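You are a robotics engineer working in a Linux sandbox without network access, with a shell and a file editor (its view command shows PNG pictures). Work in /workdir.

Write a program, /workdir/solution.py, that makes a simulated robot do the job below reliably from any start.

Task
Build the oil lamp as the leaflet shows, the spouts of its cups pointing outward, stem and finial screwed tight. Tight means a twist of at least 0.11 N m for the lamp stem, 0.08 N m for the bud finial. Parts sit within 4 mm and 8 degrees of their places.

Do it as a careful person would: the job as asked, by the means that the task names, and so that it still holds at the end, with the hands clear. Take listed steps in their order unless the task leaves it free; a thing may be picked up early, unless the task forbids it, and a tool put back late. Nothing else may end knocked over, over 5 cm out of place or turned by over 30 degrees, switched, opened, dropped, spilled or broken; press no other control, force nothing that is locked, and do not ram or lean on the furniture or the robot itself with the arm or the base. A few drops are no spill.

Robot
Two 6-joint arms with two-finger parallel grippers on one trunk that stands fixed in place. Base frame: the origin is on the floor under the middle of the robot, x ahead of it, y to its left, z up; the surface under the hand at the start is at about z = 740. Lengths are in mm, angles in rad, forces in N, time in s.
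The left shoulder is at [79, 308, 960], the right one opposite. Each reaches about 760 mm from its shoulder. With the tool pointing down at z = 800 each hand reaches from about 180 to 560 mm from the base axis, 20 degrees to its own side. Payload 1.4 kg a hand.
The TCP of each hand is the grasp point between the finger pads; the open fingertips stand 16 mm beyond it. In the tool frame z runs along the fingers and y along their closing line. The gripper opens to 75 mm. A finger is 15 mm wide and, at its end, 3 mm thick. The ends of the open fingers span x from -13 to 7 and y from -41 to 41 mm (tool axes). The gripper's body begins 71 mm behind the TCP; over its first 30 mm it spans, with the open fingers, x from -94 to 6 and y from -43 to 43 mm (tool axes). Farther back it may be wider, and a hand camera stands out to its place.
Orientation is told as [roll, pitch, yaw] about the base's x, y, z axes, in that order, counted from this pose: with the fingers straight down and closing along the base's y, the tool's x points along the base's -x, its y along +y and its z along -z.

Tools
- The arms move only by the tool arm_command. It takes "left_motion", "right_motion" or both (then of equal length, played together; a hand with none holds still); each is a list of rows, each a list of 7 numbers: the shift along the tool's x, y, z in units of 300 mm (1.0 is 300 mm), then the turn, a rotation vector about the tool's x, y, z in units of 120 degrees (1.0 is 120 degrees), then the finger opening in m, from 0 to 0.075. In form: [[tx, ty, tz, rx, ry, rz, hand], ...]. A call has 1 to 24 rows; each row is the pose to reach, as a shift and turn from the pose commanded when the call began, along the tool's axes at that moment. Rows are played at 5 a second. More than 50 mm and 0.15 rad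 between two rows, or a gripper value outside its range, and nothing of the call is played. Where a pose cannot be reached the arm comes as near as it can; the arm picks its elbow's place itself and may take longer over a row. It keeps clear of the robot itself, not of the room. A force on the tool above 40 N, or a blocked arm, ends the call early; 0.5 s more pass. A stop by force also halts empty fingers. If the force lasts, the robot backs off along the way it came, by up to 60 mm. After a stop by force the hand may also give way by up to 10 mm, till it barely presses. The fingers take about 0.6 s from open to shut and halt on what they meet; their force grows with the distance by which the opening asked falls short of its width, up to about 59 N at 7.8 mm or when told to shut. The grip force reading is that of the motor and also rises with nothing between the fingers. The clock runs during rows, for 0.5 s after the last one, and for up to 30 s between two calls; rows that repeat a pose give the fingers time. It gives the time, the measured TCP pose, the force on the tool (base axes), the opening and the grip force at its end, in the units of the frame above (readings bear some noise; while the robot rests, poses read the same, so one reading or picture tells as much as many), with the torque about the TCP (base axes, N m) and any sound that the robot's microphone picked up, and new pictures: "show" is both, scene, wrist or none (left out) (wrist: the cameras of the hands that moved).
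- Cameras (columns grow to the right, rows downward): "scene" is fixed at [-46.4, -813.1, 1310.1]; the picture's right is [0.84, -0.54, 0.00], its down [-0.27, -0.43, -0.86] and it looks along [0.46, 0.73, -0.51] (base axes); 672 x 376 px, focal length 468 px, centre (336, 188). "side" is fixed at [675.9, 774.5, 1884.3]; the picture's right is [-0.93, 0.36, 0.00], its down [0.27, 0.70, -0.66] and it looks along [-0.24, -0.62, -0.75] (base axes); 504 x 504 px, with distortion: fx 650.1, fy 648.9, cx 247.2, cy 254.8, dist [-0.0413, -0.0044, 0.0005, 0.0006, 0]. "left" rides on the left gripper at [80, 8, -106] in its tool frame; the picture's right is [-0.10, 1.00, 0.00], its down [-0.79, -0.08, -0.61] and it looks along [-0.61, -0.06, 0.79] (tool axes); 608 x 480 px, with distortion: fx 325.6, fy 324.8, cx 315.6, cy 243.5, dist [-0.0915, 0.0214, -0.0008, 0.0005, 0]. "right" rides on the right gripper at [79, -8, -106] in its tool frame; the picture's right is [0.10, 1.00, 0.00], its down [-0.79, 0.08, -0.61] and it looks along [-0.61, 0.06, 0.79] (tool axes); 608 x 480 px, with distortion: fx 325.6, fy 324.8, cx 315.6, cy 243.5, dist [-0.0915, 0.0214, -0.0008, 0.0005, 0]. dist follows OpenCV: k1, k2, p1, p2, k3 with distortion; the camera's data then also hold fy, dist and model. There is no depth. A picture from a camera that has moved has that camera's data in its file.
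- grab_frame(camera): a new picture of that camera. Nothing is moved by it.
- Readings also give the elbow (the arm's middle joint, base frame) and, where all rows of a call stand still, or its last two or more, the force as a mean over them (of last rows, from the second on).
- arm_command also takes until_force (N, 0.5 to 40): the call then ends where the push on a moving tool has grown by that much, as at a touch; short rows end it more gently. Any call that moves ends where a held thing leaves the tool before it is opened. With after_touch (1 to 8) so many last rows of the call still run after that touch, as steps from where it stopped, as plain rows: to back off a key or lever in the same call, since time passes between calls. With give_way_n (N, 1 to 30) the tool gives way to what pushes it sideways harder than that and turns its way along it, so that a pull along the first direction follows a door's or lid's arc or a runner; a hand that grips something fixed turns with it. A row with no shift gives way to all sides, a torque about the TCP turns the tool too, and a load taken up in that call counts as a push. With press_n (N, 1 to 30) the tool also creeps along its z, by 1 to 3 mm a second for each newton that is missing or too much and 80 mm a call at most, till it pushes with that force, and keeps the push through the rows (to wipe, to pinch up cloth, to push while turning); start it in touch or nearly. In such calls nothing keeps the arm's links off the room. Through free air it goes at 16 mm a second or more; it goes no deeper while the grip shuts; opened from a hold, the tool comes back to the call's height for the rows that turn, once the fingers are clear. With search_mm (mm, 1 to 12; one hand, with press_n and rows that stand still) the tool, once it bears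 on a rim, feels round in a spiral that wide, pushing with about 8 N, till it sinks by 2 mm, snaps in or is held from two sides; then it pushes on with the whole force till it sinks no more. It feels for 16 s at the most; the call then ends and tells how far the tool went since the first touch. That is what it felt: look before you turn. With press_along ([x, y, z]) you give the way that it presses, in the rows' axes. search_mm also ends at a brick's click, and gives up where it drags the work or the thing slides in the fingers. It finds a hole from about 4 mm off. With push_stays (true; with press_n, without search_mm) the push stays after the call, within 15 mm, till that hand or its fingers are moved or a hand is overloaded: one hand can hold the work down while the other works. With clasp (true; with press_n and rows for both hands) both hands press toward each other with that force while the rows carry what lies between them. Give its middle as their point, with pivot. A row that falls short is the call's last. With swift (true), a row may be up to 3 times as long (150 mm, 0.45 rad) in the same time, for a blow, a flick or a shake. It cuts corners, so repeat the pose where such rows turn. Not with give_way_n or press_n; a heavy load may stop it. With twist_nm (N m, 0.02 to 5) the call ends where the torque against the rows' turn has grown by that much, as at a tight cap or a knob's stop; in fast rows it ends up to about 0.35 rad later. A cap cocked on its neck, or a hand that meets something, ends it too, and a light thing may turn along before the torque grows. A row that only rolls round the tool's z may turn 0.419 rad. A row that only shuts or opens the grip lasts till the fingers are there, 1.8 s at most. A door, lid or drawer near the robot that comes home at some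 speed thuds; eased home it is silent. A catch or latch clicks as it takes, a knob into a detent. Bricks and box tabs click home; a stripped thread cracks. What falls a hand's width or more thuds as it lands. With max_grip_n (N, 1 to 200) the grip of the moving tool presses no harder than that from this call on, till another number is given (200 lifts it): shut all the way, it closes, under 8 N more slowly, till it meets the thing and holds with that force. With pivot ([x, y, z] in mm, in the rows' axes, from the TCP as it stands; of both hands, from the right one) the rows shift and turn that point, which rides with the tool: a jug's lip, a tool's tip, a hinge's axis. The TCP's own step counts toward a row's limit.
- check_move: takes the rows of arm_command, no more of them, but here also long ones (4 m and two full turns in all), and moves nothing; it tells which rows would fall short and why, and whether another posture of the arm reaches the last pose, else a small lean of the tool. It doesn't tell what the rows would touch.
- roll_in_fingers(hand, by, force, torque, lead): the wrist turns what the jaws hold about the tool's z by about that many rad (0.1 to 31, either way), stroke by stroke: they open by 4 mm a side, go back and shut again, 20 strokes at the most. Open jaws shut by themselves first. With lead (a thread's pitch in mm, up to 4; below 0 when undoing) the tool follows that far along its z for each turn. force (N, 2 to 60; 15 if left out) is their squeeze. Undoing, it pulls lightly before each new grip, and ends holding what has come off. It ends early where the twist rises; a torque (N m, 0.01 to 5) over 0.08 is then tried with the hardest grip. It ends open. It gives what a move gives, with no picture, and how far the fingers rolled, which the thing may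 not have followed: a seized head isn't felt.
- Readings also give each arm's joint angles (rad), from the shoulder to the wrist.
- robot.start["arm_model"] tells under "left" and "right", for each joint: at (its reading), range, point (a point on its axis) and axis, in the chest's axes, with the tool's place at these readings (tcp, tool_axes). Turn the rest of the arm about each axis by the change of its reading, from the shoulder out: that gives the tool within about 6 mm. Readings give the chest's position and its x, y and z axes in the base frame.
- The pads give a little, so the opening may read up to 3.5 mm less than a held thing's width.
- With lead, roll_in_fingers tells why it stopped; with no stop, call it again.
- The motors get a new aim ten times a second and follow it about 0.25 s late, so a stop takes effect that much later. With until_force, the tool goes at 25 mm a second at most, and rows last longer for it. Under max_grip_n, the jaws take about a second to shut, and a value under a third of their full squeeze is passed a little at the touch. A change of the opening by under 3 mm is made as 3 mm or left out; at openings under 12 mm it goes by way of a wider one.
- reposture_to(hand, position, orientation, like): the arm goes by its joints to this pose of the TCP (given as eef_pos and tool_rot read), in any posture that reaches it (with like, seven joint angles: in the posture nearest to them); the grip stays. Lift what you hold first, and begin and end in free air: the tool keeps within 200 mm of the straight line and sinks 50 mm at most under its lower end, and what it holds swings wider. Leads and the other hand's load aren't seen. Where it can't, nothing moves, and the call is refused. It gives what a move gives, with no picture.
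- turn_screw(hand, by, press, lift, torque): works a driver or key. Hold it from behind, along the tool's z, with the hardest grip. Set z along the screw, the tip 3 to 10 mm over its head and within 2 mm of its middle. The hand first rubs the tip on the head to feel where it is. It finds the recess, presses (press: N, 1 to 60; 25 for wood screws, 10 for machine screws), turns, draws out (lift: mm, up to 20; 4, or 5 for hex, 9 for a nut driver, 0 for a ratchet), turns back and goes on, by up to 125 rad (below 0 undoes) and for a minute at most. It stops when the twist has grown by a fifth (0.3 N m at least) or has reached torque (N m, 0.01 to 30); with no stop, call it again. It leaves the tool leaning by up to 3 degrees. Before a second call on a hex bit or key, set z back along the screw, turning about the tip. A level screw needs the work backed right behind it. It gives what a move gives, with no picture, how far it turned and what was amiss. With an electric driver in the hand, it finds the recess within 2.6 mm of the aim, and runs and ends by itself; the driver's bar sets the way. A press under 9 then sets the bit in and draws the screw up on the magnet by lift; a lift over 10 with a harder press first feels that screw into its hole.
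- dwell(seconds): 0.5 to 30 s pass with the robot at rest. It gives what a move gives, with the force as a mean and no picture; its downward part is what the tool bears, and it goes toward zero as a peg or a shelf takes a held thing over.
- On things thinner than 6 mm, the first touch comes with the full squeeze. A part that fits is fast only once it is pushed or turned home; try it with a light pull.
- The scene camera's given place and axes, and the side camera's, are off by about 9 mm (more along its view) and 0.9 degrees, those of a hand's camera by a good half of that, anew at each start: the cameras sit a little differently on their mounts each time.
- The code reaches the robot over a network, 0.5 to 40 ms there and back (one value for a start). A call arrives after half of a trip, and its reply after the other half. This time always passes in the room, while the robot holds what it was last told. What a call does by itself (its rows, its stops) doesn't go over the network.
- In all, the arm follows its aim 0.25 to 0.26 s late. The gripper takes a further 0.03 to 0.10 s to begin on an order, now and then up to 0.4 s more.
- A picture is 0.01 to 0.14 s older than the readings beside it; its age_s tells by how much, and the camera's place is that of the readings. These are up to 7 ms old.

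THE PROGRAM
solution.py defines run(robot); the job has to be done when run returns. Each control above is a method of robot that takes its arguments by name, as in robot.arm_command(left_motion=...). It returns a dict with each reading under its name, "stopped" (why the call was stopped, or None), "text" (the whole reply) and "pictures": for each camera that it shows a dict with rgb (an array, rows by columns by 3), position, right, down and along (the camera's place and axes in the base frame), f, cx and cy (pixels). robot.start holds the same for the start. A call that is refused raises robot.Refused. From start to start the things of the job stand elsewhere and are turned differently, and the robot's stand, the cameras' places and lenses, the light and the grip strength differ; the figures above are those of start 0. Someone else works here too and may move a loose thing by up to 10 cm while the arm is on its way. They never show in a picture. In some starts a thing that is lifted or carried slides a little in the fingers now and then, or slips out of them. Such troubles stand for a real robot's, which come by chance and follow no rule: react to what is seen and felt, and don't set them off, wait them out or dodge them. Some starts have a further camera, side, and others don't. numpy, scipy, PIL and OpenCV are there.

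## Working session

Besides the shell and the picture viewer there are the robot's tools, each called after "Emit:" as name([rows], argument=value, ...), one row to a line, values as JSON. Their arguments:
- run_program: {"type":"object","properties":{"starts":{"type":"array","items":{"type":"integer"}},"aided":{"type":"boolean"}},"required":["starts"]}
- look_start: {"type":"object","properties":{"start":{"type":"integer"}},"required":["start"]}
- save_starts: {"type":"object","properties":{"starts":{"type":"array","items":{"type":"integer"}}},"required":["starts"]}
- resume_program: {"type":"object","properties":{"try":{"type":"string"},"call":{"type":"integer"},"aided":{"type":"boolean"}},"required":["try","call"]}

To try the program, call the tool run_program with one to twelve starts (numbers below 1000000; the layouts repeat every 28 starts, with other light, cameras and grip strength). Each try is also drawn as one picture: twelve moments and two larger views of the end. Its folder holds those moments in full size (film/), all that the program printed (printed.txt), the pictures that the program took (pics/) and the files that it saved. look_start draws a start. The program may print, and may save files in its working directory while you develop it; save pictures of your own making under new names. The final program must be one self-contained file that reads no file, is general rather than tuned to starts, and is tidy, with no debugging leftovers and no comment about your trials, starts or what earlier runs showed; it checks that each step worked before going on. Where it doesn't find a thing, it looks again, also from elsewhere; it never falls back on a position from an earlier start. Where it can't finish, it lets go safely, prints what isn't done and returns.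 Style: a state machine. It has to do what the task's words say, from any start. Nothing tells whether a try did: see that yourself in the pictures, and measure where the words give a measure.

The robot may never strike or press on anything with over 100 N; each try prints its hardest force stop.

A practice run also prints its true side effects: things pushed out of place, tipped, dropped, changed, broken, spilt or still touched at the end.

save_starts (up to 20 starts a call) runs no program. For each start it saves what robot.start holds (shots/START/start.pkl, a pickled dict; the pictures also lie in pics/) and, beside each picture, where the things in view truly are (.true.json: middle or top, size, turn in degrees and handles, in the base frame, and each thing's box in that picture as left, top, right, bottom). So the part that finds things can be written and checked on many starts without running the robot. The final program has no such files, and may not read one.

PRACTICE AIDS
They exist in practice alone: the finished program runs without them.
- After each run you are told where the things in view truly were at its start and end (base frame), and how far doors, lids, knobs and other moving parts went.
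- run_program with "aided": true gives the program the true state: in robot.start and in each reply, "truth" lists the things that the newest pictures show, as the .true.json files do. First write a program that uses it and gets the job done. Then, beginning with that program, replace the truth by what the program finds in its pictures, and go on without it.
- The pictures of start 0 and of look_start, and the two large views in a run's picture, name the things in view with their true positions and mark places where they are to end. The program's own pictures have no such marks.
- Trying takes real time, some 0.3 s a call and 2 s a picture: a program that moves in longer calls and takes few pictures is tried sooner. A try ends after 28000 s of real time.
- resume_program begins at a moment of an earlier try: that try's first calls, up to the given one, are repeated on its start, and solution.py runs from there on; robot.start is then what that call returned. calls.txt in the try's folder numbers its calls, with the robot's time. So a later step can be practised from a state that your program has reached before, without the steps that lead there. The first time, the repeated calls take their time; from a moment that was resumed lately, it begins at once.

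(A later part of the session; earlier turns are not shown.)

```bash
cd /workdir; sed -n 620,1120p tmp/final.py
```

```text
def overlay(view, points, spacing, poses, evidence, blob):
    """Slides the outline of points, in each pose, to where it covers the most evidence round a blob.

    Gives the poses, moved level, and the evidence that each covers.
    """
    middles = apply(poses, points.mean(0))
    cell = 1.25 * spacing * view.focal[0] / apply(inv(view.pose), middles[0])[2]
    spreads = [np.round((view.project(apply(pose, points)) - centre) / cell).clip(-200, 200).astype(np.int16)
               for pose, centre in zip(poses, view.project(middles))]
    reach = int(max(abs(spread).max() for spread in spreads))
    field = np.pad(cv2.resize(evidence, None, fx=1 / cell, fy=1 / cell, interpolation=cv2.INTER_AREA), reach + 2)
    left, top, width, height = (np.array(cv2.boundingRect(blob.astype(np.uint8))) / cell).astype(int)
    field = field[top:top + height + 2 * reach + 5, left:left + width + 2 * reach + 5]
    moved, merits = [], []
    for pose, middle, spread in zip(poses, middles, spreads):
        outline = np.zeros((2 * reach + 1,) * 2, np.float32)
        outline[spread[:, 1] + reach, spread[:, 0] + reach] = 1
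        _, merit, _, place = cv2.minMaxLoc(cv2.matchTemplate(field, outline, cv2.TM_CCORR))
        moved.append(shift(view.on_plane((np.add(place, [left, top]) - 1.5) * cell, middle[2])[0] - middle) @ pose)
        merits.append(merit * cell ** 2)
    return np.array(moved), np.array(merits)


# ---------------------------------------------------------------------------------------------
# One arm: kinematics, calibration and moves
# ---------------------------------------------------------------------------------------------

OPEN = 75.0
CAMERA_SEAT = np.array([79.45, 7.75, -105.45])
STIFFNESS = np.repeat([60e3, 10e3], 3)
ERROR_SPREAD = np.r_[np.array([0.6, 0.8, 0.8, 3, 2, 3]) * DEG, 5, 5, 7, [0.5 * DEG] * 3,
                     np.array([0.05, 0.1, 0.3, 0.3]) * DEG, 2, 2, 2]
ELBOW_PACES = 0.008, 0.1
LAGS = np.array([[-7, -21, -13, -10, -8, -9], [6, 14, 7, 8, 8, 9]]) / 1000
FINE = np.array([np.inf, np.inf, np.inf, 0.0013, 0.0015, 0.008])


class Kinematics:
    """Forward and closed-form inverse kinematics of the six moving joints."""

    def __init__(self, model, chest):
        moving = np.flatnonzero(np.diff(model["range"])[:, 0] > 0)
        self.at, self.range = np.array(model["at"])[moving], np.array(model["range"])[moving]
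        self.points, self.axes = np.array(model["point"])[moving] + chest, unit(np.array(model["axis"])[moving])
        self.home = frame(Rotation.from_matrix(np.transpose(model["tool_axes"])).as_matrix(), model["tcp"] + chest)
        along = np.linalg.lstsq(np.c_[self.axes[4], -self.axes[5]], self.points[5] - self.points[4], rcond=None)[0]
        wrist = self.points[4] + along[0] * self.axes[4]
        self.wrist = apply(inv(self.home), wrist)
        self.offset = norm((self.points[1] - self.points[0])[:2])
        self.links = norm(np.diff(np.r_[self.points[1:4], [wrist]], axis=0))
        at_home = self.angles(self.home)[0]
        self.sense = np.sign(np.diag(wrap(self.angles(self.forward(self.at + 0.02 * np.eye(6)))[0] - at_home)))
        self.zero = self.at - self.sense * at_home

    def chain(self, joints):
        """How each link has moved from home."""
        moves = [np.eye(4)]
        for point, axis, angle in zip(self.points, self.axes, np.moveaxis(joints - self.at, -1, 0)):
            moves.append(moves[-1] @ turn(np.multiply.outer(angle, axis), point))
        return moves[1:]

    def forward(self, joints):
        return self.chain(joints)[-1] @ self.home

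    def jacobian(self, joints):
        """Small step of the tool, in its own frame, for each joint's turn."""
        return step_of(inv(self.forward(joints)) @ self.forward(joints + 1e-5 * np.eye(6))).T / 1e-5

    def weight(self, joints):
        """Rough torque of gravity on each joint, in N m."""
        moves = self.chain(joints)
        middles = [self.points[0], self.points[1:3].mean(0), self.points[2:4].mean(0), self.points[4], self.points[5],
                   apply(self.home, [-40, 0, -95])]
        masses = [0, 1.5, 1.0, 0.45, 0.4, 0.7]
        return np.stack([sum(np.cross(apply(moves[k], middles[k]) - apply(moves[j], self.points[j]),
                                      -9.81e-3 * masses[k] * Z) * (moves[j][..., :3, :3] @ self.axes[j])
                             for k in range(j, 6)).sum(-1) for j in range(6)], -1)

    def angles(self, tool):
        """The links' angles for a tool pose, and how much farther the arm could stretch."""
        upper, fore, short = self.links
        wrist = apply(tool, self.wrist) - [*self.points[0, :2], self.points[1, 2]]
        azimuth = heading(wrist)
        out, side = toward(azimuth), toward(azimuth + np.pi / 2)
        pitch = np.arctan2(tool[..., 2, 2], (tool[..., :3, 2] * out).sum(-1))
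        far = norm(wrist[..., :2]) - self.offset - short * np.cos(pitch)
        high = wrist[..., 2] - short * np.sin(pitch)
        span = np.hypot(far, high)
        elbow = np.arccos(np.clip((span ** 2 - upper ** 2 - fore ** 2) / (2 * upper * fore), -1, 1))
        shoulder = np.arctan2(high, far) + np.arctan2(fore * np.sin(elbow), upper + fore * np.cos(elbow))
        top = np.multiply.outer(np.cos(pitch), Z) - np.sin(pitch)[..., None] * out
        roll = np.arctan2((top * tool[..., :3, 1]).sum(-1), -(top * tool[..., :3, 0]).sum(-1))
        swing = np.arcsin(np.clip((tool[..., :3, 2] * side).sum(-1), -1, 1))
        angles = np.stack([azimuth, shoulder, elbow, wrap(shoulder - elbow - pitch), swing, roll], -1)
        return angles, upper + fore - span

    def inverse(self, tool):
        """Joints for a tool pose, and how far they stay from their limits (below 0: out of reach)."""
        angles, slack = self.angles(tool)
        joints = self.zero + self.sense * angles
        room = np.minimum(joints - self.range[:, 0], self.range[:, 1] - joints).min(-1)
        return joints, np.minimum(room, slack / 100)


class Interrupted(Exception):
    """A step did not go as planned."""


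class OutOfReach(Interrupted):
    """An arm could not get to a pose."""


class Resisted(Interrupted):
    """A turn has met the twist at which it was to stop."""


class Hand:
    """An arm with its gripper and camera. Poses are true ones, as far as the calibration knows."""

    def __init__(self, robot, name):
        self.robot, self.name = robot, name
        self.kinematics = Kinematics(robot.start["arm_model"][name], np.array(robot.start["chest position"]))
        self.shoulder = self.kinematics.points[0] * [1, 1, 0]
        self.take(robot.start)
        tool, camera = self.kinematics.forward(self.joints), View(robot.start["pictures"][name]).given
        self.given_mount = frame((inv(tool) @ camera)[:3, :3], CAMERA_SEAT * [1, np.sign(self.shoulder[1]), 1])
        self.camera_bias = camera @ inv(tool @ self.given_mount)
        self.middle = self.kinematics.inverse(shift(self.shoulder + [330, 0, 930]) @ DOWN)[0]
        self.errors, self.trim = np.zeros(len(ERROR_SPREAD)), np.zeros(3)
        self.lags = LAGS.copy()
        self.taps = np.full((2, 6), 0.019)
        self.aim = self.joints
        self.synced = self.calibrated = False
        self.asked = OPEN
        self.partner = self.part = self.held = self.width = self.match = None

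    # Calibration. The errors are the joints' zeros (6), the camera's seat (6), the sag of joints 2 to 5 (4),
    # and how far the TCP is from its reading in the middle of the working range (3).

    def deviation(self, joints, errors=None):
        errors = self.errors if errors is None else errors
        return errors[:6] + np.r_[0, errors[12:16], 0] * self.kinematics.weight(joints)

    def mount(self, errors=None):
        return self.given_mount @ nudge((self.errors if errors is None else errors)[6:12])

    def trim_for(self, errors):
        read, bent = self.kinematics.forward(self.middle + np.outer([0, 1], errors[:6]))[:, :3, 3]
        return read - bent + errors[16:]

    def tool_at(self, joints, errors=None):
        trim = self.trim if errors is None else self.trim_for(errors)
        return shift(trim) @ self.kinematics.forward(joints + self.deviation(joints, errors))

    def joints_for(self, tool):
        joints, room = self.kinematics.inverse(shift(-self.trim) @ tool)
        joints = joints - self.deviation(joints)
        limits = self.kinematics.range
        return joints, np.minimum(room, np.minimum(joints - limits[:, 0], limits[:, 1] - joints).min(-1))

    def strain(self, tools):
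        """Cost of tool poses near the joints' limits or the robot's stand; infinite beyond them."""
        room = self.joints_for(tools)[1]
        balls = apply(tools, [[0, 0, 0], [-20, 0, -45], [-44, 0, -90], [-44, 0, -166], [-44, 0, -230], [87, 0, -116]])
        over = np.stack([balls[..., 0], abs(balls[..., 1]), balls[..., 2]], -1) - [174, 435, 880]
        stand = norm(np.maximum(over, 0)) + np.minimum(over.max(-1), 0)
        shoulder = np.hypot(norm((balls - self.shoulder)[..., :2]), np.maximum(balls[..., 2] - 993, 0)) - 70
        other_arm = norm((balls - self.shoulder * [1, -1, 1])[..., :2]) - 110
        gap = (np.min([stand, shoulder, other_arm], 0) - [7, 35, 50, 24, 5, -8]).min(-1)
        overreach = np.maximum(-self.kinematics.angles(tools)[1], 0)
        cost = np.maximum(1 - room / 0.25, 0) ** 2 + 2 * np.maximum(1 - gap / 35, 0) ** 2 + (overreach / 14) ** 2
        return np.where((room > 0.03) & (gap > 0), cost, np.inf)

    # Readings

    def reading(self, what):
        return self.reply[f"{self.name}_{what}"]

    def take(self, reply):
        self.reply = reply
        axes = Rotation.from_euler("xyz", self.reading("tool_rot")).as_matrix()
        self.joints = self.kinematics.inverse(frame(axes, self.reading("eef_pos")) @ DOWN)[0]

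    @property
    def tool(self):
        return self.tool_at(self.joints)

    def look(self):
        """A picture. It counts only once the arm has come to rest, which a stretched arm does later than it reads."""
        time.sleep(np.interp(self.kinematics.angles(self.kinematics.forward(self.joints))[1], [6, 18], [1.5, 0]))
        for _ in range(6):
            time.sleep(0.15)
            before, view = self.tool, View(self.robot.grab_frame(camera=self.name)["pictures"][self.name])
            self.joints = self.kinematics.inverse(inv(self.camera_bias) @ view.given @ inv(self.given_mount))[0]
            if norm(step_of(inv(before) @ self.tool) * np.repeat([1, 200], 3)) < 1:
                break
        view.hand, view.joints, view.opening, view.last_row = self, self.joints, self.reading("opening"), 345
        self.locate(view)
        return view

    def locate(self, view):
        view.tool = self.tool_at(view.joints)
        view.pose = view.tool @ self.mount()
        view.blockers = [(finger_shape(view.opening), view.tool)]

    # Moves

    def command(self, steps, **options):
        """Plays small steps (n x 6) from the commanded pose, which a stop or a shortfall resets for both arms."""
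        rows = np.c_[steps / np.repeat([300, 120 * DEG], 3), np.full(len(steps), self.asked / 1000)]
        self.take(self.robot.arm_command(**{self.name + "_motion": rows.tolist()}, **options))
        short = [key for key in self.reply if "out of reach" in key]
        if self.reply["stopped"] or short:
            for hand in (self, self.partner):
                hand.take(self.reply)
                hand.aim, hand.synced = hand.joints, False
            if not self.reply["stopped"]:
                return OutOfReach(short[0])
            resisted = "twist_nm" in options and any(word in self.reply["stopped"] for word in ("twist", "torque"))
            return (Resisted if resisted else Interrupted)(self.reply["stopped"])

    def sync(self):
        """Makes the commanded pose known again, which needs free air. Till then the measured pose stands for it."""
        if not self.synced:
            self.aim, pose = self.joints, self.kinematics.forward(self.joints)
            with contextlib.suppress(self.robot.Refused):
                self.take(self.robot.reposture_to(
                    hand=self.name, position=pose[:3, 3].tolist(),
                    orientation=Rotation.from_matrix((pose @ DOWN)[:3, :3]).as_euler("xyz").tolist(),
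                    like=list(self.reading("joint angles"))))
                self.synced = True

    def play(self, aims, hold=1, **options):
        """Leads the motors through these joint angles."""
        aims = np.r_[aims, np.tile(aims[-1], (hold, 1))]
        for first in range(0, len(aims), 24):
            part = aims[first:first + 24]
            steps = step_of(inv(self.kinematics.forward(self.aim)) @ self.kinematics.forward(part))
            trouble = self.command(steps, **options)
            if trouble:
                raise trouble
            self.aim = part[-1]

    def bearing(self, joints):
        """The aim at which the motors would hold these joint angles under the held part, were there no friction."""
        if not self.part:
            return joints
        middle = apply(self.held, self.part.kind.shape.centre)
        heights = apply(self.kinematics.forward(joints + 1e-5 * np.eye(7, 6)), middle)[:, 2]
        return joints + self.part.kind.weight * (heights[:6] - heights[6]) / 1e-5 / STIFFNESS

    def paced(self, start, goal, pace):
        """Joint angles for the rows of one leg. The straighter the elbow, the slower it goes, lest the hand trail."""
        shares = np.linspace(0, 1, 17)
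        poses = self.kinematics.forward(start + np.outer(shares, goal - start))
        steps, slack = step_of(inv(poses[:-1]) @ poses[1:]), self.kinematics.angles(poses)[1]
        elbow = abs(goal - start)[2] / len(steps) / np.clip(np.minimum(slack[:-1], slack[1:]) / 320, *ELBOW_PACES)
        least = max(norm(steps[:, :3]).max() / pace, norm(steps[:, 3:]).max() / 0.14, 1e-6)
        rows = np.r_[0, np.cumsum(elbow.clip(least))]
        return start + np.outer(np.interp(np.linspace(0, rows[-1], int(rows[-1]) + 2)[1:], rows, shares), goal - start)

    def follow(self, path, pace=40.0, hold=1, **options):
        """Runs along joint angles, with the aim ahead of each joint by what its friction takes."""
        path = np.r_[[self.joints], path]
        lead, aims = self.aim - self.bearing(self.joints), [self.aim]
        for before, after in zip(path, path[1:]):
            lead = np.clip(lead + 4 * (after - before), *self.lags)
            goal = np.clip(self.bearing(after) + lead, *(self.kinematics.range + [0.01, -0.01]).T)
            aims += list(self.paced(aims[-1], goal, pace))
        self.play(np.array(aims[1:]), hold, **options)
        return lead

    def line(self, tool, pace=15.0, hold=1, touching=False):
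        """Moves the tool straight to a pose; in free air it learns how far the joints lag."""
        start, before = self.tool, self.joints
        step = step_of(inv(start) @ tool)
        count = int(max(norm(step[:3]) / pace, norm(step[3:]) / 0.12)) + 1
        joints, room = self.joints_for(start @ nudge(np.linspace(0, 1, count + 1)[1:, None] * step))
        if room.min() < -0.005:
            raise OutOfReach("out of reach")
        lead = self.follow(joints, 45.0, hold)
        if not touching:
            learnt = (self.lags == lead) & (abs(self.joints - before) > 0.008)
            self.lags += 0.4 * learnt * np.clip(self.aim - self.bearing(self.joints) - lead, -0.008, 0.008)

    def creep(self, step):
        """Turns the sticky wrist joints by a small step, with short taps whose strength it learns."""
        goal = self.joints + step
        for _ in range(9):
            before = self.joints
            off = (goal - before).clip(-0.05, 0.05) * (abs(goal - before) > FINE)
            if not off.any():
                break
            aim = np.r_[self.aim[:3], (self.bearing(before) + self.lags.mean(0))[3:]] + off
            way = (off > 0).astype(int), range(6)
            self.play(np.array([aim + np.sign(off) * (self.taps[way] + abs(off).clip(max=0.008)), aim]), 0)
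            share = np.divide(self.joints - before, off, out=np.ones(6), where=off != 0)
            stuck = (share < 0.3) & (self.taps[way] > 0.027) & (np.sign(off) * (self.lags - LAGS).mean(0) < 0.024)
            self.lags += 0.004 * np.sign(off) * stuck
            self.taps[way] = np.clip(self.taps[way] + 0.0015 * (share < 0.3) - 0.002 * (share > 1.7), 0.006, 0.035)

    def relax(self):
        """Stops pushing: aims each joint at the middle of the play that its friction gives it."""
        self.play((self.bearing(self.joints) + self.lags.mean(0))[None], 0)

    def grip(self, opening, **options):
        self.asked = float(np.clip(opening, 0, OPEN))
        self.command(np.zeros((2, 6)), **options)
        return self.reading("opening")


def calibrate(hands, sightings, fingers, places):
    """Fits the hands' errors and the base's places (x, y, turn) to what the cameras saw.

    A sighting is (hand, place's index, joints, base in the camera's frame, whitening matrix);
    fingers holds (hand, tool in the camera's frame, whitening matrix).
    """
    count = len(hands) * len(ERROR_SPREAD)
    seen = [[np.array(column) for column in zip(*(s[1:] for s in sightings if s[0] is hand))] for hand in hands]

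    def misfit(values):
        errors, spots = values[:count].reshape(len(hands), -1) * ERROR_SPREAD, values[count:].reshape(-1, 3)
        bases = standing(spots)
        parts = [values[:count], (spots - np.reshape(places, (-1, 3))).ravel() * 0.01]
        for hand, error, data in zip(hands, errors, seen):
            parts += [white @ step_of(inv(local) @ inv(hand.mount(error)))
                      for who, local, white in fingers if who is hand]
            if data:
                index, joints, local, white = data
                off = step_of(inv(local) @ inv(hand.tool_at(joints, error) @ hand.mount(error)) @ bases[index])
                off = (white @ off[..., None])[..., 0]
                parts.append((off / (1 + (norm(off)[:, None] / 5) ** 2) ** 0.25).ravel())
        return np.concatenate(parts)

    start = np.r_[np.ravel([hand.errors / ERROR_SPREAD for hand in hands]), np.ravel(places)]
    values = least_squares(misfit, start, x_scale="jac", max_nfev=8).x
    for hand, errors in zip(hands, values[:count].reshape(len(hands), -1) * ERROR_SPREAD):
        hand.errors, hand.trim = errors, hand.trim_for(errors)
    return list(values[count:].reshape(-1, 3))


def whitening(information, slack):
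    """Matrix that scales a fit's error to unit size, allowing for slack (modes) besides the picture's noise."""
    covariance = np.linalg.inv(information + 1e-6 * np.eye(6)) * 4 + slack @ slack.T
    return np.linalg.cholesky(np.linalg.inv(covariance)).T


# ---------------------------------------------------------------------------------------------
# What stands where, and how a hand keeps clear of it
# ---------------------------------------------------------------------------------------------

BOARD_HALF = np.array([160.0, 370.0])
LEAFLET_WIDTH, LEAFLET_LEAN = 430.0, 24 * DEG
RACK_HALF = np.array([13.0, 101.0, 18.0])
RACK = Shape([block(-13, 13, 101, 0, 36)], brass=False), shift(0, 250, 0)
BOARD_EDGE = np.concatenate([np.linspace(a, b, 150) for a, b in zip(*(
    np.roll(rectangle(-BOARD_HALF[0] - 2, BOARD_HALF[0] + 2, BOARD_HALF[1] + 2, 0), k, 0) for k in (0, 1)))])
RACK_SEATS = [shift(-1, 166 + 42 * k, 36) @ turn(2 * DEG * Y) for k in range(5)]
LEANING_ON_RACK = turn(30 * DEG * Y) @ shift(-ARMS.tip)


class Part:
    """A part with its pose: in the base frame while it is loose, in the lamp's once it has a seat."""

    def __init__(self, kind, pose, merit=0.0):
        self.kind, self.pose, self.merit = kind, pose, merit
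        self.seat, self.tight = None, False

    @property
    def middle(self):
        return apply(self.pose, self.kind.shape.centre)


class Bench:
    """The board with its rack, the leaflet, the lamp and the loose parts."""

    def __init__(self):
        self.board = self.lamp = self.leaflet = self.site = None
        self.fitted, self.loose = [], []

    def turned(self, angle):
        """The bench as it would be with the lamp turned."""
        other = copy.copy(self)
        other.lamp = Part(BASES, self.lamp.pose @ spin(angle))
        return other

    def on_board(self, points, margin=0):
        return (abs(apply(inv(self.board), points)[..., :2]) < BOARD_HALF - margin).all(-1)

    def in_rack(self, points):
        return (abs(apply(inv(self.board @ RACK[1]), points) - RACK_HALF * Z) < RACK_HALF).all(-1)

    def floor(self, points):
        return BOARD if self.board is None else np.where(self.on_board(points, -2), BOARD, TABLE)

    def grounding(self, part):
        """The shift that lays a loose part on its floor: by this much the arm's calibration errs at that place."""
        points = apply(part.pose, part.kind.shape.points)
        sunk = (self.floor(points) - points[:, 2]).max()
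        return shift(0, 0, sunk if -4 < sunk < 10 else 0)

    def may_roll_off(self, part):
        lying = part.kind.thread > 0 and lean_of(part.pose) > 60 * DEG
        return lying and self.on_board(part.middle, -8) and not self.on_board(part.middle, 15)

    def pose_of(self, part):
        return self.lamp.pose @ part.pose if part in self.fitted else part.pose

    def fitted_of(self, kind):
        return {part.seat: part for part in self.fitted if part.kind is kind}

    def free_seats(self, kind):
        return [seat for seat in range(kind.count) if seat not in self.fitted_of(kind)]

    def bearer(self, kind, seat):
        """The arm that bears a cup's seat."""
        return self.fitted_of(ARMS).get(seat) if kind is CUPS else None

    def seat_pose(self, kind, seat):
        arm = self.bearer(kind, seat)
        return self.lamp.pose @ (arm.pose @ ON_PEG if arm else kind.seats[seat])

    def lamp_body(self, *without):
        return [(BASE, np.eye(4))] + [(part.kind.shape, part.pose) for part in self.fitted if part not in without]

    def lamp_shapes(self, *without):
        shown = self.lamp and self.lamp not in without
        return [(shape, self.lamp.pose @ pose) for shape, pose in self.lamp_body(*without)] if shown else []

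    def furniture(self):
        rack = [] if self.board is None else [(RACK[0], self.board @ RACK[1])]
        return rack + [self.leaflet] * bool(self.leaflet)

    def shapes(self, *without):
        return self.furniture() + self.lamp_shapes(*without) + [
            (part.kind.shape, part.pose) for part in self.loose if part not in without]

    def reserved(self):
        """Shapes that fill the lamp's way to its site, and the room that it will take there."""
        here = self.lamp.pose[:3, 3]
        way = np.linspace(self.site, here, int(norm(self.site - here) / 35) + 1, endpoint=False)
        return [(CROWN, shift(self.site))] + [(BASE, shift(spot)) for spot in way]

    def obstacles(self, *without, later=False):
        shapes = self.shapes(*without) + (self.reserved() if later else [])
        edge = np.zeros((1, 3)) if self.board is None else apply(self.board, BOARD_EDGE)
        return Obstacles(np.concatenate([edge, *(apply(pose, shape.skin) for shape, pose in shapes)]), self.floor)


class Obstacles:
    """Points on the things that a hand has to keep off, and the level of the floor under them."""

    def __init__(self, points, floor):
        self.tree, self.floor = cKDTree(points), floor

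    def clearance(self, poses, balls, enough=25):
        """Least gap between balls that ride with each pose and anything else."""
        centres = apply(poses.reshape(-1, 4, 4), balls[:, :3])
        gaps = centres[..., 2] - self.floor(centres)
        for group in (balls[:, 3] < 12, balls[:, 3] >= 12):
            if group.any():
                near = self.tree.query(centres[:, group], distance_upper_bound=balls[group, 3].max() + enough)[0]
                gaps[:, group] = np.minimum(gaps[:, group], near)
        return np.minimum((gaps - balls[:, 3]).min(1), enough).reshape(poses.shape[:-2])


def hand_balls(hand):
    """Balls that fill a hand and the part that it holds."""
    balls = gripper_balls(hand.reading("opening") if hand.part else max(hand.asked, hand.reading("opening")))
    if hand.part:
        load = hand.part.kind.balls
        balls = np.r_[balls, np.c_[apply(hand.held, load[:, :3]), load[:, 3]]]
    return balls


def effort(hand, tools, openings, obstacles, lift=30):
    """Cost of working at these tool poses, which are reached from behind and left upward."""
    shape = tools.shape[:-2]
    tools, openings = tools.reshape(-1, 4, 4), np.broadcast_to(np.minimum(openings, OPEN), shape).ravel()
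    slant = abs(tools[:, 2, 1])
    costs = np.where(hand.calibrated & (slant < 0.45) & (tools[:, 2, 2] < -0.5), (slant / 0.2) ** 2, np.inf)
    for poses, weight in ((tools, 1), (tools @ shift(0, 0, -40), 0.3), (shift(0, 0, lift) @ tools, 0.3)):
        left = np.isfinite(costs)
        if left.any():
            costs[left] += weight * hand.strain(poses[left])
    for opening in np.unique(openings):
        balls = gripper_balls(opening)
        tips, fingers, body = balls[:, 2] >= -10, (balls[:, 2] < -10) & (balls[:, 2] > -70), balls[:, 2] <= -70
        for poses, group, least, wanted in ((tools, tips, -3, 3), (tools, fingers, -2, 10), (tools, body, 3, 22),
                                            (tools @ shift(0, 0, -36), slice(None), -1, 10),
                                            (shift(0, 0, 34) @ tools, slice(None), -1, 10)):
            left = np.isfinite(costs) & (openings == opening)
            if left.any():
                gaps = obstacles.clearance(poses[left], balls[group], wanted)
                costs[left] += np.where(gaps > least, 2 * (1 - gaps / wanted) ** 2, np.inf)
    return costs.reshape(shape)


def blindness(eyes, target, obstacles):
    """Cost of camera places whose view of a low point is blocked."""
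```

```bash
cd /workdir; sed -n 1120,1560p tmp/final.py
```

```text
    """Cost of camera places whose view of a low point is blocked."""
    points = target + np.linspace(0.1, 0.9, 25)[:, None] * (eyes[..., None, :] - target)
    gaps = obstacles.tree.query(points, distance_upper_bound=14)[0]
    gaps = np.where(points[..., 2] > target[2] + 30, gaps, 14).min(-1).clip(max=14)
    return np.where(gaps > 4, 4 * (1 - gaps / 14) ** 2, np.inf)


def waypoints(hand, pose, scattered):
    """Tool poses near a pose: raised and drawn in, and so many scattered at random."""
    inward = unit((hand.shoulder - pose[:3, 3]) * [1, 1, 0])
    plain = [up * Z + back * inward for up in (0, 25, 55, 100, 150, 210) for back in (0, 50, 110, 180, -60)][1:]
    steps = (RNG.normal(size=(scattered, 6)) + [0, 0, 0.7, 0, 0, 0]) * np.geomspace(15, 130, scattered)[:, None]
    return np.r_[shift(np.array(plain)) @ pose, shift(steps[:, :3]) @ pose @ turn(0.003 * steps[:, 3:])]


def route(hand, goal, obstacles):
    """Joint angles that lead to a tool pose round the obstacles, and the pace that suits their clearance."""
    balls = hand_balls(hand)
    ends = np.array([hand.tool, goal])
    at_ends = obstacles.clearance(ends, balls)

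    def clear(tools):
        away = norm(apply(tools, balls[::12, :3])[:, None] - apply(ends, balls[::12, :3])).max(-1)
        wanted = np.minimum(margin, (at_ends - 2 + margin / 88 * away).min(1))
        return (np.isfinite(hand.strain(tools)) | (away.min(1) < 25)) & (obstacles.clearance(tools, balls) >= wanted)

    def clear_between(a, b):
        return clear(hand.tool_at(np.linspace(nodes[a], nodes[b], int(lengths[a, b] / 12) + 1))).all()

    for margin, scattered, pace in ((22, 0, 40), (12, 40, 22), (5, 80, 10)):
        vias = np.concatenate([waypoints(hand, end, scattered) for end in ends])
        nodes = hand.joints_for(np.r_[ends, vias[np.isfinite(hand.strain(vias)) & clear(vias)]])[0]
        lengths = norm((nodes[:, None] - nodes) * [400, 400, 300, 150, 100, 30]) + 30
        free = functools.cache(clear_between)
        for _ in range(500):
            onward, path = dijkstra(lengths, indices=1, return_predecessors=True)[1], [0]
            while onward[path[-1]] >= 0:
                path.append(onward[path[-1]])
            blocked = next((leg for leg in zip(path, path[1:]) if not free(*leg)), None)
            if not blocked:
                break
            lengths[blocked] = lengths[blocked[::-1]] = np.inf
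        if path[-1] == 1 and not blocked:
            return nodes[np.repeat(path, 2)[2:-1]], pace
    raise OutOfReach("no free way for the arm")


# ---------------------------------------------------------------------------------------------
# Finding things
# ---------------------------------------------------------------------------------------------

SEEN, PLAIN = 0.4, 0.55
CLOSE = 310.0
DIRECTIONS = spin(ROLLS[::2])


def upright_freedom(pose, middle, shifts, turns):
    """Likely small steps of a body along and round the base's axes."""
    return freedom(shifts, turns, shift(middle) @ frame(pose[:3, :3].T))


def turn_merits(view, shape, poses, others):
    """How well each of several turns of a nearly round shape agrees with the picture."""
    contours = [Contour(view, shape, pose, others) for pose in poses]
    return np.array([(agreement(*contour.edges(4), 0, 1.3) - 0.3).sum() if len(contour) else 0 for contour in contours])


def find_board(views, lamp):
    """Pose of the board, from the felt that the views show; the lamp's place refines it where the two agree."""
    foot = standing(lamp)[:3, 3]
    felt = np.concatenate([view.ground_of(blob, BOARD) for view in views for blob in blobs(view.materials.felt, 3000)])
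    felt = thinned(felt[norm(felt - foot) < 520], 4)
    angles = heading(foot) + np.arange(-45, 45, 0.25) * DEG
    angle = angles[np.diff(np.percentile(toward(angles) @ felt[::5].T, [0.5, 99.5], axis=1), axis=0).argmin()]
    askew = wrap(lamp[2] - angle, SLOTS[1])
    axes = spin(angle + askew * (abs(askew) < 3 * DEG))
    low, high = np.percentile(apply(inv(axes), felt)[:, :2], [0.3, 99.7], axis=0)
    free = np.maximum(BOARD_HALF - (high - low) / 2, 0) + 10
    middle = np.clip(apply(inv(axes), foot)[:2] - [10, 0], (low + high) / 2 - free, (low + high) / 2 + free)
    return axes @ shift(*middle, BOARD)


def find_leaflet(views, board):
    """The leaflet as (shape, pose): a sheet that leans back from the line where its paper meets the table."""
    paper = []
    for view in views:
        for blob in blobs(view.materials.white, 500):
            points = apply(inv(board), view.ground_of(blob, TABLE))
            points = thinned(points[(abs(points[:, :2] - [290, 0]) < [170, 450]).all(1)], 8)
            paper += [points] * (len(points) > 60)
    if not paper:
        return None
    paper, turns, fronts = np.concatenate(paper), spin(np.arange(-30, 31) * DEG), np.arange(130, 400, 2)
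    depths = turns[:, :3, 0] @ paper.T
    counts = np.array([np.searchsorted(np.sort(row), fronts + [[-24], [0], [24]]) for row in depths])
    best, at = np.unravel_index(np.diff(counts, 2, axis=1).argmax(), (len(turns), len(fronts)))
    along = (paper @ turns[best, :3, 1])[abs(depths[best] - fronts[at] - 12) <= 12]
    low, high = np.percentile(along, [1, 99])
    half = max(high - low, 2 * LEAFLET_WIDTH - (high - low) - 30) / 2 + 8
    edge = np.linspace([0, -half, 0], [0, half, 0], 12)
    sheet = loft([np.r_[edge[::-1], edge + 2 * X] + z * Z for z in np.linspace(0, 360, 10)])
    return (Shape([sheet], brass=False),
            board @ turns[best] @ shift(fronts[at] - 4, (low + high) / 2, TABLE - BOARD) @ turn(LEAFLET_LEAN * Y))


class Looking:
    """Both hands at the bench. One works at a time, while the other waits at its side."""

    def __init__(self, robot):
        self.hands = [Hand(robot, "left"), Hand(robot, "right")]
        self.hands[0].partner, self.hands[1].partner = self.hands[::-1]
        self.bench = Bench()
        self.away = set()
        self.views, self.sightings, self.fingers, self.places = [], [], [], []

    def travel(self, hand, tool, hold=1):
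        for other in self.hands:
            if other is not hand:
                self.park(other)
        self.away.discard(hand)
        for _ in range(2):
            hand.sync()
            hand.follow(*route(hand, tool, self.bench.obstacles()), hold=hold)
            hand.synced &= norm((hand.tool - tool)[:3, 3]) < 11
            if hand.synced:
                break
        self.check_grip(hand)

    def park(self, hand):
        if hand not in self.away:
            side = np.sign(hand.shoulder[1])
            hand.sync()
            pose = shift(hand.shoulder + [130, 215 * side, 1000]) @ spin(side * 55 * DEG) @ DOWN
            hand.follow(*route(hand, pose, self.bench.obstacles()), hold=0)
            self.away.add(hand)

    def check_grip(self, hand):
        if hand.part and hand.reading("opening") < 0.5 * hand.width:
            raise Interrupted(f"the {hand.part.kind.name} has slipped out of the fingers")

    def look_from(self, hand, tool):
        """A view from this tool pose, or from as near to it as the arm gets."""
        hand.asked = 0 if hand.part else OPEN
        with contextlib.suppress(OutOfReach):
            self.travel(hand, tool)
        view = hand.look()
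        view.blockers += [(hand.part.kind.shape, view.tool @ hand.held)] if hand.part else []
        return view

    def outlooks(self, hand, targets, ranges, yaws, pitches, lowest=875):
        """Tool poses in free air from which the camera sees one of the targets."""
        targets = np.reshape(targets, (-1, 1, 1, 1, 3))
        azimuth = heading(targets - hand.shoulder)
        turns = turn(-toward(azimuth + np.pi / 2) * np.reshape(pitches, (-1, 1)) * DEG) @ spin(
            azimuth + np.reshape(yaws, (-1, 1)) * DEG) @ DOWN
        camera = turns @ hand.mount()
        ray = unit(camera[..., :3, 2] - 0.3 * camera[..., :3, 1])
        eyes = targets - ray * np.reshape(ranges, (-1, 1, 1, 1))
        tools = (shift(eyes - camera[..., :3, 3]) @ turns).reshape(-1, 4, 4)
        tools = tools[(tools[:, 2, 3] > lowest) & (hand.strain(tools) < 1.5) & (hand.joints_for(tools)[1] > 0.17)]
        balls = hand_balls(hand) if hand.part else gripper_balls(OPEN)
        return tools[self.bench.obstacles().clearance(tools, balls[::2], 40) > 35]

    # The lamp, which also serves to calibrate the arms

    def spot_lamp(self, view):
        """Best match of the lamp anywhere in a view."""
        body, materials = self.bench.lamp_body(), view.materials
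        points = np.concatenate([apply(pose, shape.skin) for shape, pose in body])
        uneven = any(len(self.bench.fitted_of(kind)) % 5 for kind in (ARMS, CUPS))
        turns = np.arange(0, 360 if uneven else 72, 9 if self.bench.fitted else 24) * DEG
        best = Fit(None, 0, None, 0)
        for blob in blobs(grown(grown(materials.metal, -4), 4), 1500)[:4]:
            if materials.felt[grown(blob, 7) & ~grown(blob, 4)].mean() > 0.35:
                middle = view.ground_of(blob, BOARD + 30).mean(0)
                poses = standing(np.c_[np.tile(middle[:2], (len(turns), 1)), turns])
                evidence = np.where(blob, 1, -0.7 * ~(materials.metal | materials.hidden)).astype(np.float32)
                for _ in range(2):
                    poses, merits = overlay(view, points, 4, poses, evidence, blob)
                for pose in poses[np.argsort(-merits)[:3]]:
                    nearer = np.r_[0.05 * apply(inv(pose), view.pose[:3, 3]), 0, 0, 0]
                    modes = np.c_[freedom(4, [0.06, 0.06, 0.15], shift(0, 0, 40)), nearer]
                    found = fit(view, body, pose, modes, searches=3)
                    if found.count > 120 and found.score > best.score:
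                        best = found
        return best

    def see_lamp(self, view, doubt=2.0, turns=(0,)):
        """Corrects the lamp's pose, where it is about doubt mm off and has turned by about one of these degrees."""
        lamp, hand = self.bench.lamp, view.hand
        others = [(hand.part.kind.shape, view.tool @ hand.held)] if hand.part else []
        modes = freedom([doubt, doubt, 1], [0.004, 0.004, 0.012 * doubt], shift(0, 0, 70))
        fits = [fit(view, self.bench.lamp_body(), standing(place_of(lamp.pose) + angle * DEG * Z), modes, others,
                    1 + (doubt > 2)) for angle in turns]
        found = fits[np.argmax([each.score - abs(angle) / 3000 for each, angle in zip(fits, turns)])]
        if found.score < SEEN and doubt < 4:
            return self.see_lamp(view, 5, turns)
        unmoved = norm(apply(found.pose, 70 * Z) - apply(lamp.pose, 70 * Z)) < 2.5
        if found.score < SEEN - 0.1 - 0.07 * unmoved:
            raise Interrupted("the lamp is not where it was")
        lamp.pose = found.pose

    def see_fingers(self, view):
        """Measures the camera's seat by the fingers, which stand still in its pictures."""
        hand = view.hand
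        if not hand.part and sum(who is hand for who, _, _ in self.fingers) < 3:
            (shape, tool), view.blockers = view.blockers[0], []
            found = fit(view, shape, tool, freedom([5, 5, 7], 0.6 * DEG, hand.mount()), searches=2)
            if found.score > 0.55:
                white = whitening(found.information, freedom(0.3, 0.2 * DEG))
                self.fingers.append((hand, inv(view.pose) @ found.pose, white))
                self.places = calibrate(self.hands, self.sightings, self.fingers, self.places)
            hand.locate(view)

    def overlook(self, hand, target, ranges=(330, 380, 430)):
        """A view of a place from well above it, if the hand has one."""
        tools = self.outlooks(hand, target, ranges, (-60, -30, 0, 30, 60), (0, 12, 24, 36), 930)
        if not len(tools):
            return None
        return self.look_from(hand, tools[np.argmin(hand.strain(tools) + lean_of(tools @ DOWN))])

    def find_lamp(self, hand=None):
        """Looks from ever wider round the front of the robot till the lamp shows; gives the hand that saw it."""
        spots = [(450, -60), (450, 60), (400, -330), (400, 330), (600, -200), (600, 200), (250, -560), (250, 560)]
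        for x, y in ([self.bench.lamp.pose[:2, 3]] if self.bench.lamp else []) + spots:
            view = self.overlook(hand or self.hands[int(y < 0)], (x, y, BOARD))
            if not view:
                continue
            self.see_fingers(view)
            self.views.append(view)
            found = self.spot_lamp(view)
            if found.score > 0.45:
                self.bench.lamp = Part(BASES, standing(place_of(found.pose)))
                return view.hand
        raise Interrupted("the lamp's base is nowhere to be seen")

    def sight_base(self, hand, view, sure):
        """Adds a view of the base to the calibration."""
        lamp = self.bench.lamp
        found = fit(view, BASE, lamp.pose, freedom(3.5, 0.015, shift(0, 0, 50)), searches=2)
        if not sure or found.score < 0.45:
            found = max(found, self.spot_lamp(view), key=lambda each: each.score)
        if found.score > 0.45 and found.count > 120:
            twist = heading((inv(lamp.pose) @ found.pose)[:3, 0])
            unturn = spin(wrap(twist, SLOTS[1]) - twist)
            pose, axes = found.pose @ unturn, np.kron(np.eye(2), unturn[:3, :3])
            aside, above = norm((pose - lamp.pose)[:2, 3]), abs(pose[2, 3] - BOARD)
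            if aside > (15 + 2 * above if sure else 30 + 0.12 * norm((pose - view.pose)[:3, 3])):
                self.places.append(place_of(pose))
            white = whitening(axes.T @ found.information @ axes, freedom(0.5, 0.15 * DEG, inv(pose) @ view.tool))
            self.sightings.append((hand, len(self.places) - 1, view.joints, inv(view.pose) @ pose, white))
            self.places = calibrate(self.hands, self.sightings, self.fingers, self.places)
            lamp.pose = standing(self.places[-1])

    def calibrate_hand(self, hand, count):
        """Looks at the base in postures that differ as much as they can."""
        tried = [sighting[2] for sighting in self.sightings if sighting[0] is hand]
        for _ in range(count + 4):
            seen = sum(sighting[0] is hand for sighting in self.sightings)
            if seen >= count:
                break
            tools = self.outlooks(hand, apply(self.bench.lamp.pose, 45 * Z), (200, 240, 290, 350, 430, 520),
                                  np.arange(-100, 101, 20), (-12, 0, 12, 24, 36), 905)
            if not len(tools):
                break
            joints = hand.joints_for(tools)[0]
            novelty = norm((joints[:, None] - (tried or [hand.joints + 9])) * [1.5, 1, 1, 1, 1, 0.5]).min(1)
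            distance = norm((tools @ hand.mount())[:, :3, 3] - self.bench.lamp.middle)
            bother = distance / 330 + 0.1 * norm(joints - hand.joints) + 0.2 * hand.strain(tools)
            view = self.look_from(hand, tools[np.argmax(np.minimum(novelty, 1.2) - bother)])
            tried.append(view.joints)
            self.see_fingers(view)
            self.sight_base(hand, view, seen >= 3)
            self.views.append(view)
        hand.calibrated = seen >= 4

    # The board and the loose parts

    def map_furniture(self):
        """Places the board and the leaflet; the arms that stand in the rack tell the board's place best."""
        views = [view for view in self.views if view.hand.calibrated]
        for view in views:
            view.hand.locate(view)
        board = find_board(views, self.places[0])
        offsets = [(inv(board @ seat) @ arm.pose)[:3, 3] for seat in RACK_SEATS for arm in self.loose_of(ARMS)]
        racked = [offset[:2] for offset in offsets if norm(offset) < 20]
        self.bench.board = board @ shift(*np.median(racked, 0), 0) if len(racked) > 2 else board
        self.bench.leaflet = find_leaflet(views, self.bench.board)

    def missing(self, kind):
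        known = self.bench.fitted + self.bench.loose + [hand.part for hand in self.hands if hand.part]
        return kind.count - sum(part.kind is kind for part in known)

    def judge(self, view, kind, guess, others, doubt=3.0, tilt=0.03):
        """Fits a part; its merit tells how well its edges and its metal show, and that it is not sunk in anything."""
        modes = upright_freedom(guess, kind.shape.centre, [doubt, doubt, 3], [tilt, tilt, max(tilt, 0.12)])
        found = fit(view, kind.shape, guess, modes, others, 2)
        if kind is CUPS and found.score > SEEN - 0.1:
            turns = found.pose @ spin(ROLLS)
            found = fit(view, CUP, turns[turn_merits(view, CUP, turns, others).argmax()], modes / 3, others, 0)
        points = apply(found.pose, kind.shape.skin)
        shown = view.sample(~view.materials.hidden, points).mean()
        metal = view.sample(view.materials.metal, points).mean() / max(shown, 0.7)
        above = np.interp(points[:, 2].min(), [TABLE - 22, TABLE - 10], [0, 1])
        outside = kind is ARMS or self.bench.in_rack(points).mean() < 0.1
        return Part(kind, found.pose, found.score * min(metal / 0.7, 1) * above * outside * (found.count > 25))

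    def retilt(self, view, part, others):
        """Where a part matches badly, tries whether it leans some other way at the same place."""
        kind = part.kind
        if part.merit > PLAIN:
            return part
        leans = LEANS[lean_of(LEANS) < (70 if kind is CUPS else 30) * DEG] if len(kind.falls) else part.pose[None]
        fits = [fit(view, kind.shape, guess, upright_freedom(guess, kind.shape.centre, 4, 0.15), others, 2)
                for guess in shift(part.middle - apply(leans, kind.shape.centre)) @ leans]
        fits.sort(key=lambda each: -each.score)
        other = max((self.judge(view, kind, each.pose, others, 2) for each in fits[:4]), key=lambda each: each.merit)
        return other if other.merit > part.merit + 0.05 else part

    def recognise(self, view, blob, unknown, others, any_way):
        """The part that explains a blob best; any_way also tries turns in which it could not rest on its own."""
        materials, guesses = view.materials, []
        blob = binary_fill_holes(blob) & (blob | ~materials.felt)
        evidence = np.where(blob, 1, np.where(materials.felt, -1, -0.5) * ~unknown).astype(np.float32)
        spot = np.median(view.ground_of(blob, BOARD + 12, 1), 0)
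        spot[2] = self.bench.floor(spot)
        for kind in LEAFLET_ORDER:
            if self.bench.free_seats(kind):
                turns = (spin(ROLLS[::1 + (kind is CUPS)])[:, None] @ np.r_[kind.rests, kind.falls]).reshape(-1, 4, 4)
                if any_way and self.missing(kind) > 0:
                    turns = np.r_[turns, frame(Rotation.random(1200 if kind is ARMS else 250, 1).as_matrix())]
                elif not any_way:
                    turns = turns[lean_of(turns) < 130 * DEG]
                if kind.round:
                    turns = turns[np.unique(np.round(8 * turns[:, :3, 2]), axis=0, return_index=True)[1]]
                poses, merits = overlay(view, kind.shape.fine_skin, 2, kind.resting(turns, spot), evidence, blob)
                merits *= np.where(lean_of(poses) > 130 * DEG, 0.9, 1)
                guesses += [(merits[k], kind, poses[k]) for k in np.argsort(-merits)[:12 if any_way else 3]]
        guesses.sort(key=lambda guess: -guess[0])
        best, most = None, -np.inf
        for cover, kind, pose in guesses[:20 if any_way else 7]:
            if cover > 0.6 * guesses[0][0] and norm(apply(pose, kind.shape.centre) - spot) < 90:
                level = (self.bench.floor(apply(pose, kind.shape.skin)) == spot[2]).all()
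                for tilt in (0.03,) if level and not any_way else (0.03, 0.2):
                    part = self.judge(view, kind, pose, others, tilt=tilt)
                    mask = view.silhouette([(kind.shape, part.pose)])
                    merit = part.merit + 0.5 * (evidence * mask).sum() / blob.sum() - 0.1 * tilt
                    points = apply(part.pose, kind.shape.skin)
                    afloat = abs((points[:, 2] - self.bench.floor(points)).min())
                    merit -= 0.12 * (lean_of(part.pose) > 130 * DEG) + 0.012 * max(afloat - 3, 0)
                    if merit > most:
                        best, most = part, merit
        return best and self.retilt(view, best, others)

    def enlist(self, part):
        self.bench.loose.append(part)
        self.forget_extra(part.kind)

    def loose_of(self, kind):
        return [part for part in self.bench.loose if part.kind is kind]

    def forget_extra(self, kind):
        """Of too many known parts of a kind, drops the least sure loose one."""
        if self.missing(kind) < 0 and self.loose_of(kind):
            self.bench.loose.remove(min(self.loose_of(kind), key=lambda part: part.merit))

    def scan(self, view, any_way=False):
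        """Brings the loose parts up to date with a view; gives the masks of what it hides and of unexplained metal."""
        bench, materials, eye = self.bench, view.materials, view.pose[:3, 3]
        hidden = materials.hidden | grown(view.silhouette(bench.lamp_shapes() + bench.furniture()), 4)
        for part in list(bench.loose):
            points = apply(part.pose, part.kind.shape.skin)
            shown = view.sample(~hidden, points).mean()
            if shown > 0.5 and view.sample(grown(materials.metal, 3) & ~hidden, points).mean() < 0.35 * shown:
                bench.loose.remove(part)
        for seat in bench.board @ RACK_SEATS if self.missing(ARMS) > 0 else []:
            middle = apply(seat, ARM.centre)
            if norm(middle - eye) < CLOSE + 40 and all(norm(part.middle - middle) > 18 for part in bench.loose):
                part = self.judge(view, ARMS, seat, bench.shapes(), 4)
                may_lean = part.merit < SEEN and bench.site is not None
                for offset in ((-5, -7, 0), (-5, 7, 0), (5, 0, 0)) if may_lean else ():
                    other = self.judge(view, ARMS, seat @ shift(offset) @ LEANING_ON_RACK, bench.shapes(), 5, 0.12)
                    part = max(part, other, key=lambda each: each.merit)
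                if part.merit > SEEN:
                    self.enlist(part)
        rest = grown(grown(materials.metal & ~hidden, -1), 1)
        for blob in blobs(rest, 60):
            for _ in range(3):
                known = grown(view.silhouette([(part.kind.shape, part.pose) for part in bench.loose]), 4)
                rest &= ~known
                piece = (blobs(blob & rest, 60) or [None])[0]
                if piece is None:
                    break
                spot = view.ground_of(piece, BOARD + 12, 1).mean(0)
                area = piece.sum() * (apply(inv(view.pose), spot)[2] / view.focal[0]) ** 2
                beside = any(norm(part.middle - spot) < part.kind.shape.radius + 4 for part in bench.loose)
                if area < (260 if beside else 110) or not self.in_region(spot):
                    rest &= ~piece
                    continue
                cut = np.pad(materials.hidden[2:-2, 2:-2], 2, constant_values=True)[grown(piece, 3) & ~piece].mean()
                if norm(spot - eye) > CLOSE or cut > 0.15:
                    break
                part = self.recognise(view, piece, hidden | known, bench.shapes(), any_way)
                if not part or part.merit < SEEN:
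                    break
                self.enlist(part)
        return hidden, rest

    def in_region(self, points):
        local = apply(inv(self.bench.board), points)
        return (abs(local[..., :2] - [50, 0]) < [240, 480]).all(-1)

    def explore(self, near=None, looks=24):
        """Looks over the bench, first round a given place, till all parts are known."""
        cells = apply(self.bench.board, np.mgrid[-175:286:15, -470:471:15, 12:13].reshape(3, -1).T)
        doubts = np.ones(len(cells)) if near is None else 0.05 + 20 * np.exp(-(norm((cells - near)[:, :2]) / 90) ** 2)
        tries, metal = np.zeros(len(cells)), np.zeros(len(cells), bool)
        targets = apply(self.bench.board, np.mgrid[-130:231:90, -420:421:105, 12:13].reshape(3, -1).T)
        choices = [(hand, tool) for hand in self.hands if hand.calibrated
                   for tool in self.outlooks(hand, targets, (215, 260, 330), (-70, -25, 25, 70), (-8, 8, 24))]
        sides = np.array([self.hands.index(hand) for hand, _ in choices])
        cameras = np.array([tool @ hand.mount() for hand, tool in choices])
        seen = apply(inv(cameras).astype(np.float32), cells.astype(np.float32))
        depths, distances = np.maximum(seen[..., 2], 1), norm(seen)
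        across, down = abs(seen[..., 0]) / depths, seen[..., 1] / depths
        shows = (depths > 1) & (down > -0.66) & (across < 0.8) & ((down < -0.25) | (down < 0.2) & (across < 0.2))
        lamp = cKDTree(np.concatenate([apply(pose, shape.skin) for shape, pose in self.bench.lamp_shapes()])[::3])
        behind = np.flatnonzero(norm((cells - self.bench.lamp.middle)[:, :2]) < 190)
        for share in (0.15, 0.25, 0.35):
            between = cells[behind] + share * (cameras[:, None, :3, 3] - cells[behind])
            shows[:, behind] &= lamp.query(between, distance_upper_bound=16)[0] > 16
        for _ in range(looks):
            if not any(self.missing(kind) > 0 for kind in LEAFLET_ORDER):
                break
            sharp = np.clip((CLOSE - 15 - distances) / 50, 0, 1.5)
            gains = (shows * np.where(metal, sharp, 0.4 * (distances < 450) + 0.4 * sharp)) @ doubts
            gains *= np.where([hand in self.away for hand in self.hands], 0.4, 1)[sides]
            best = gains.argmax()
            if gains[best] < 0.3:
                break
            view = self.look_from(*choices[best])
```

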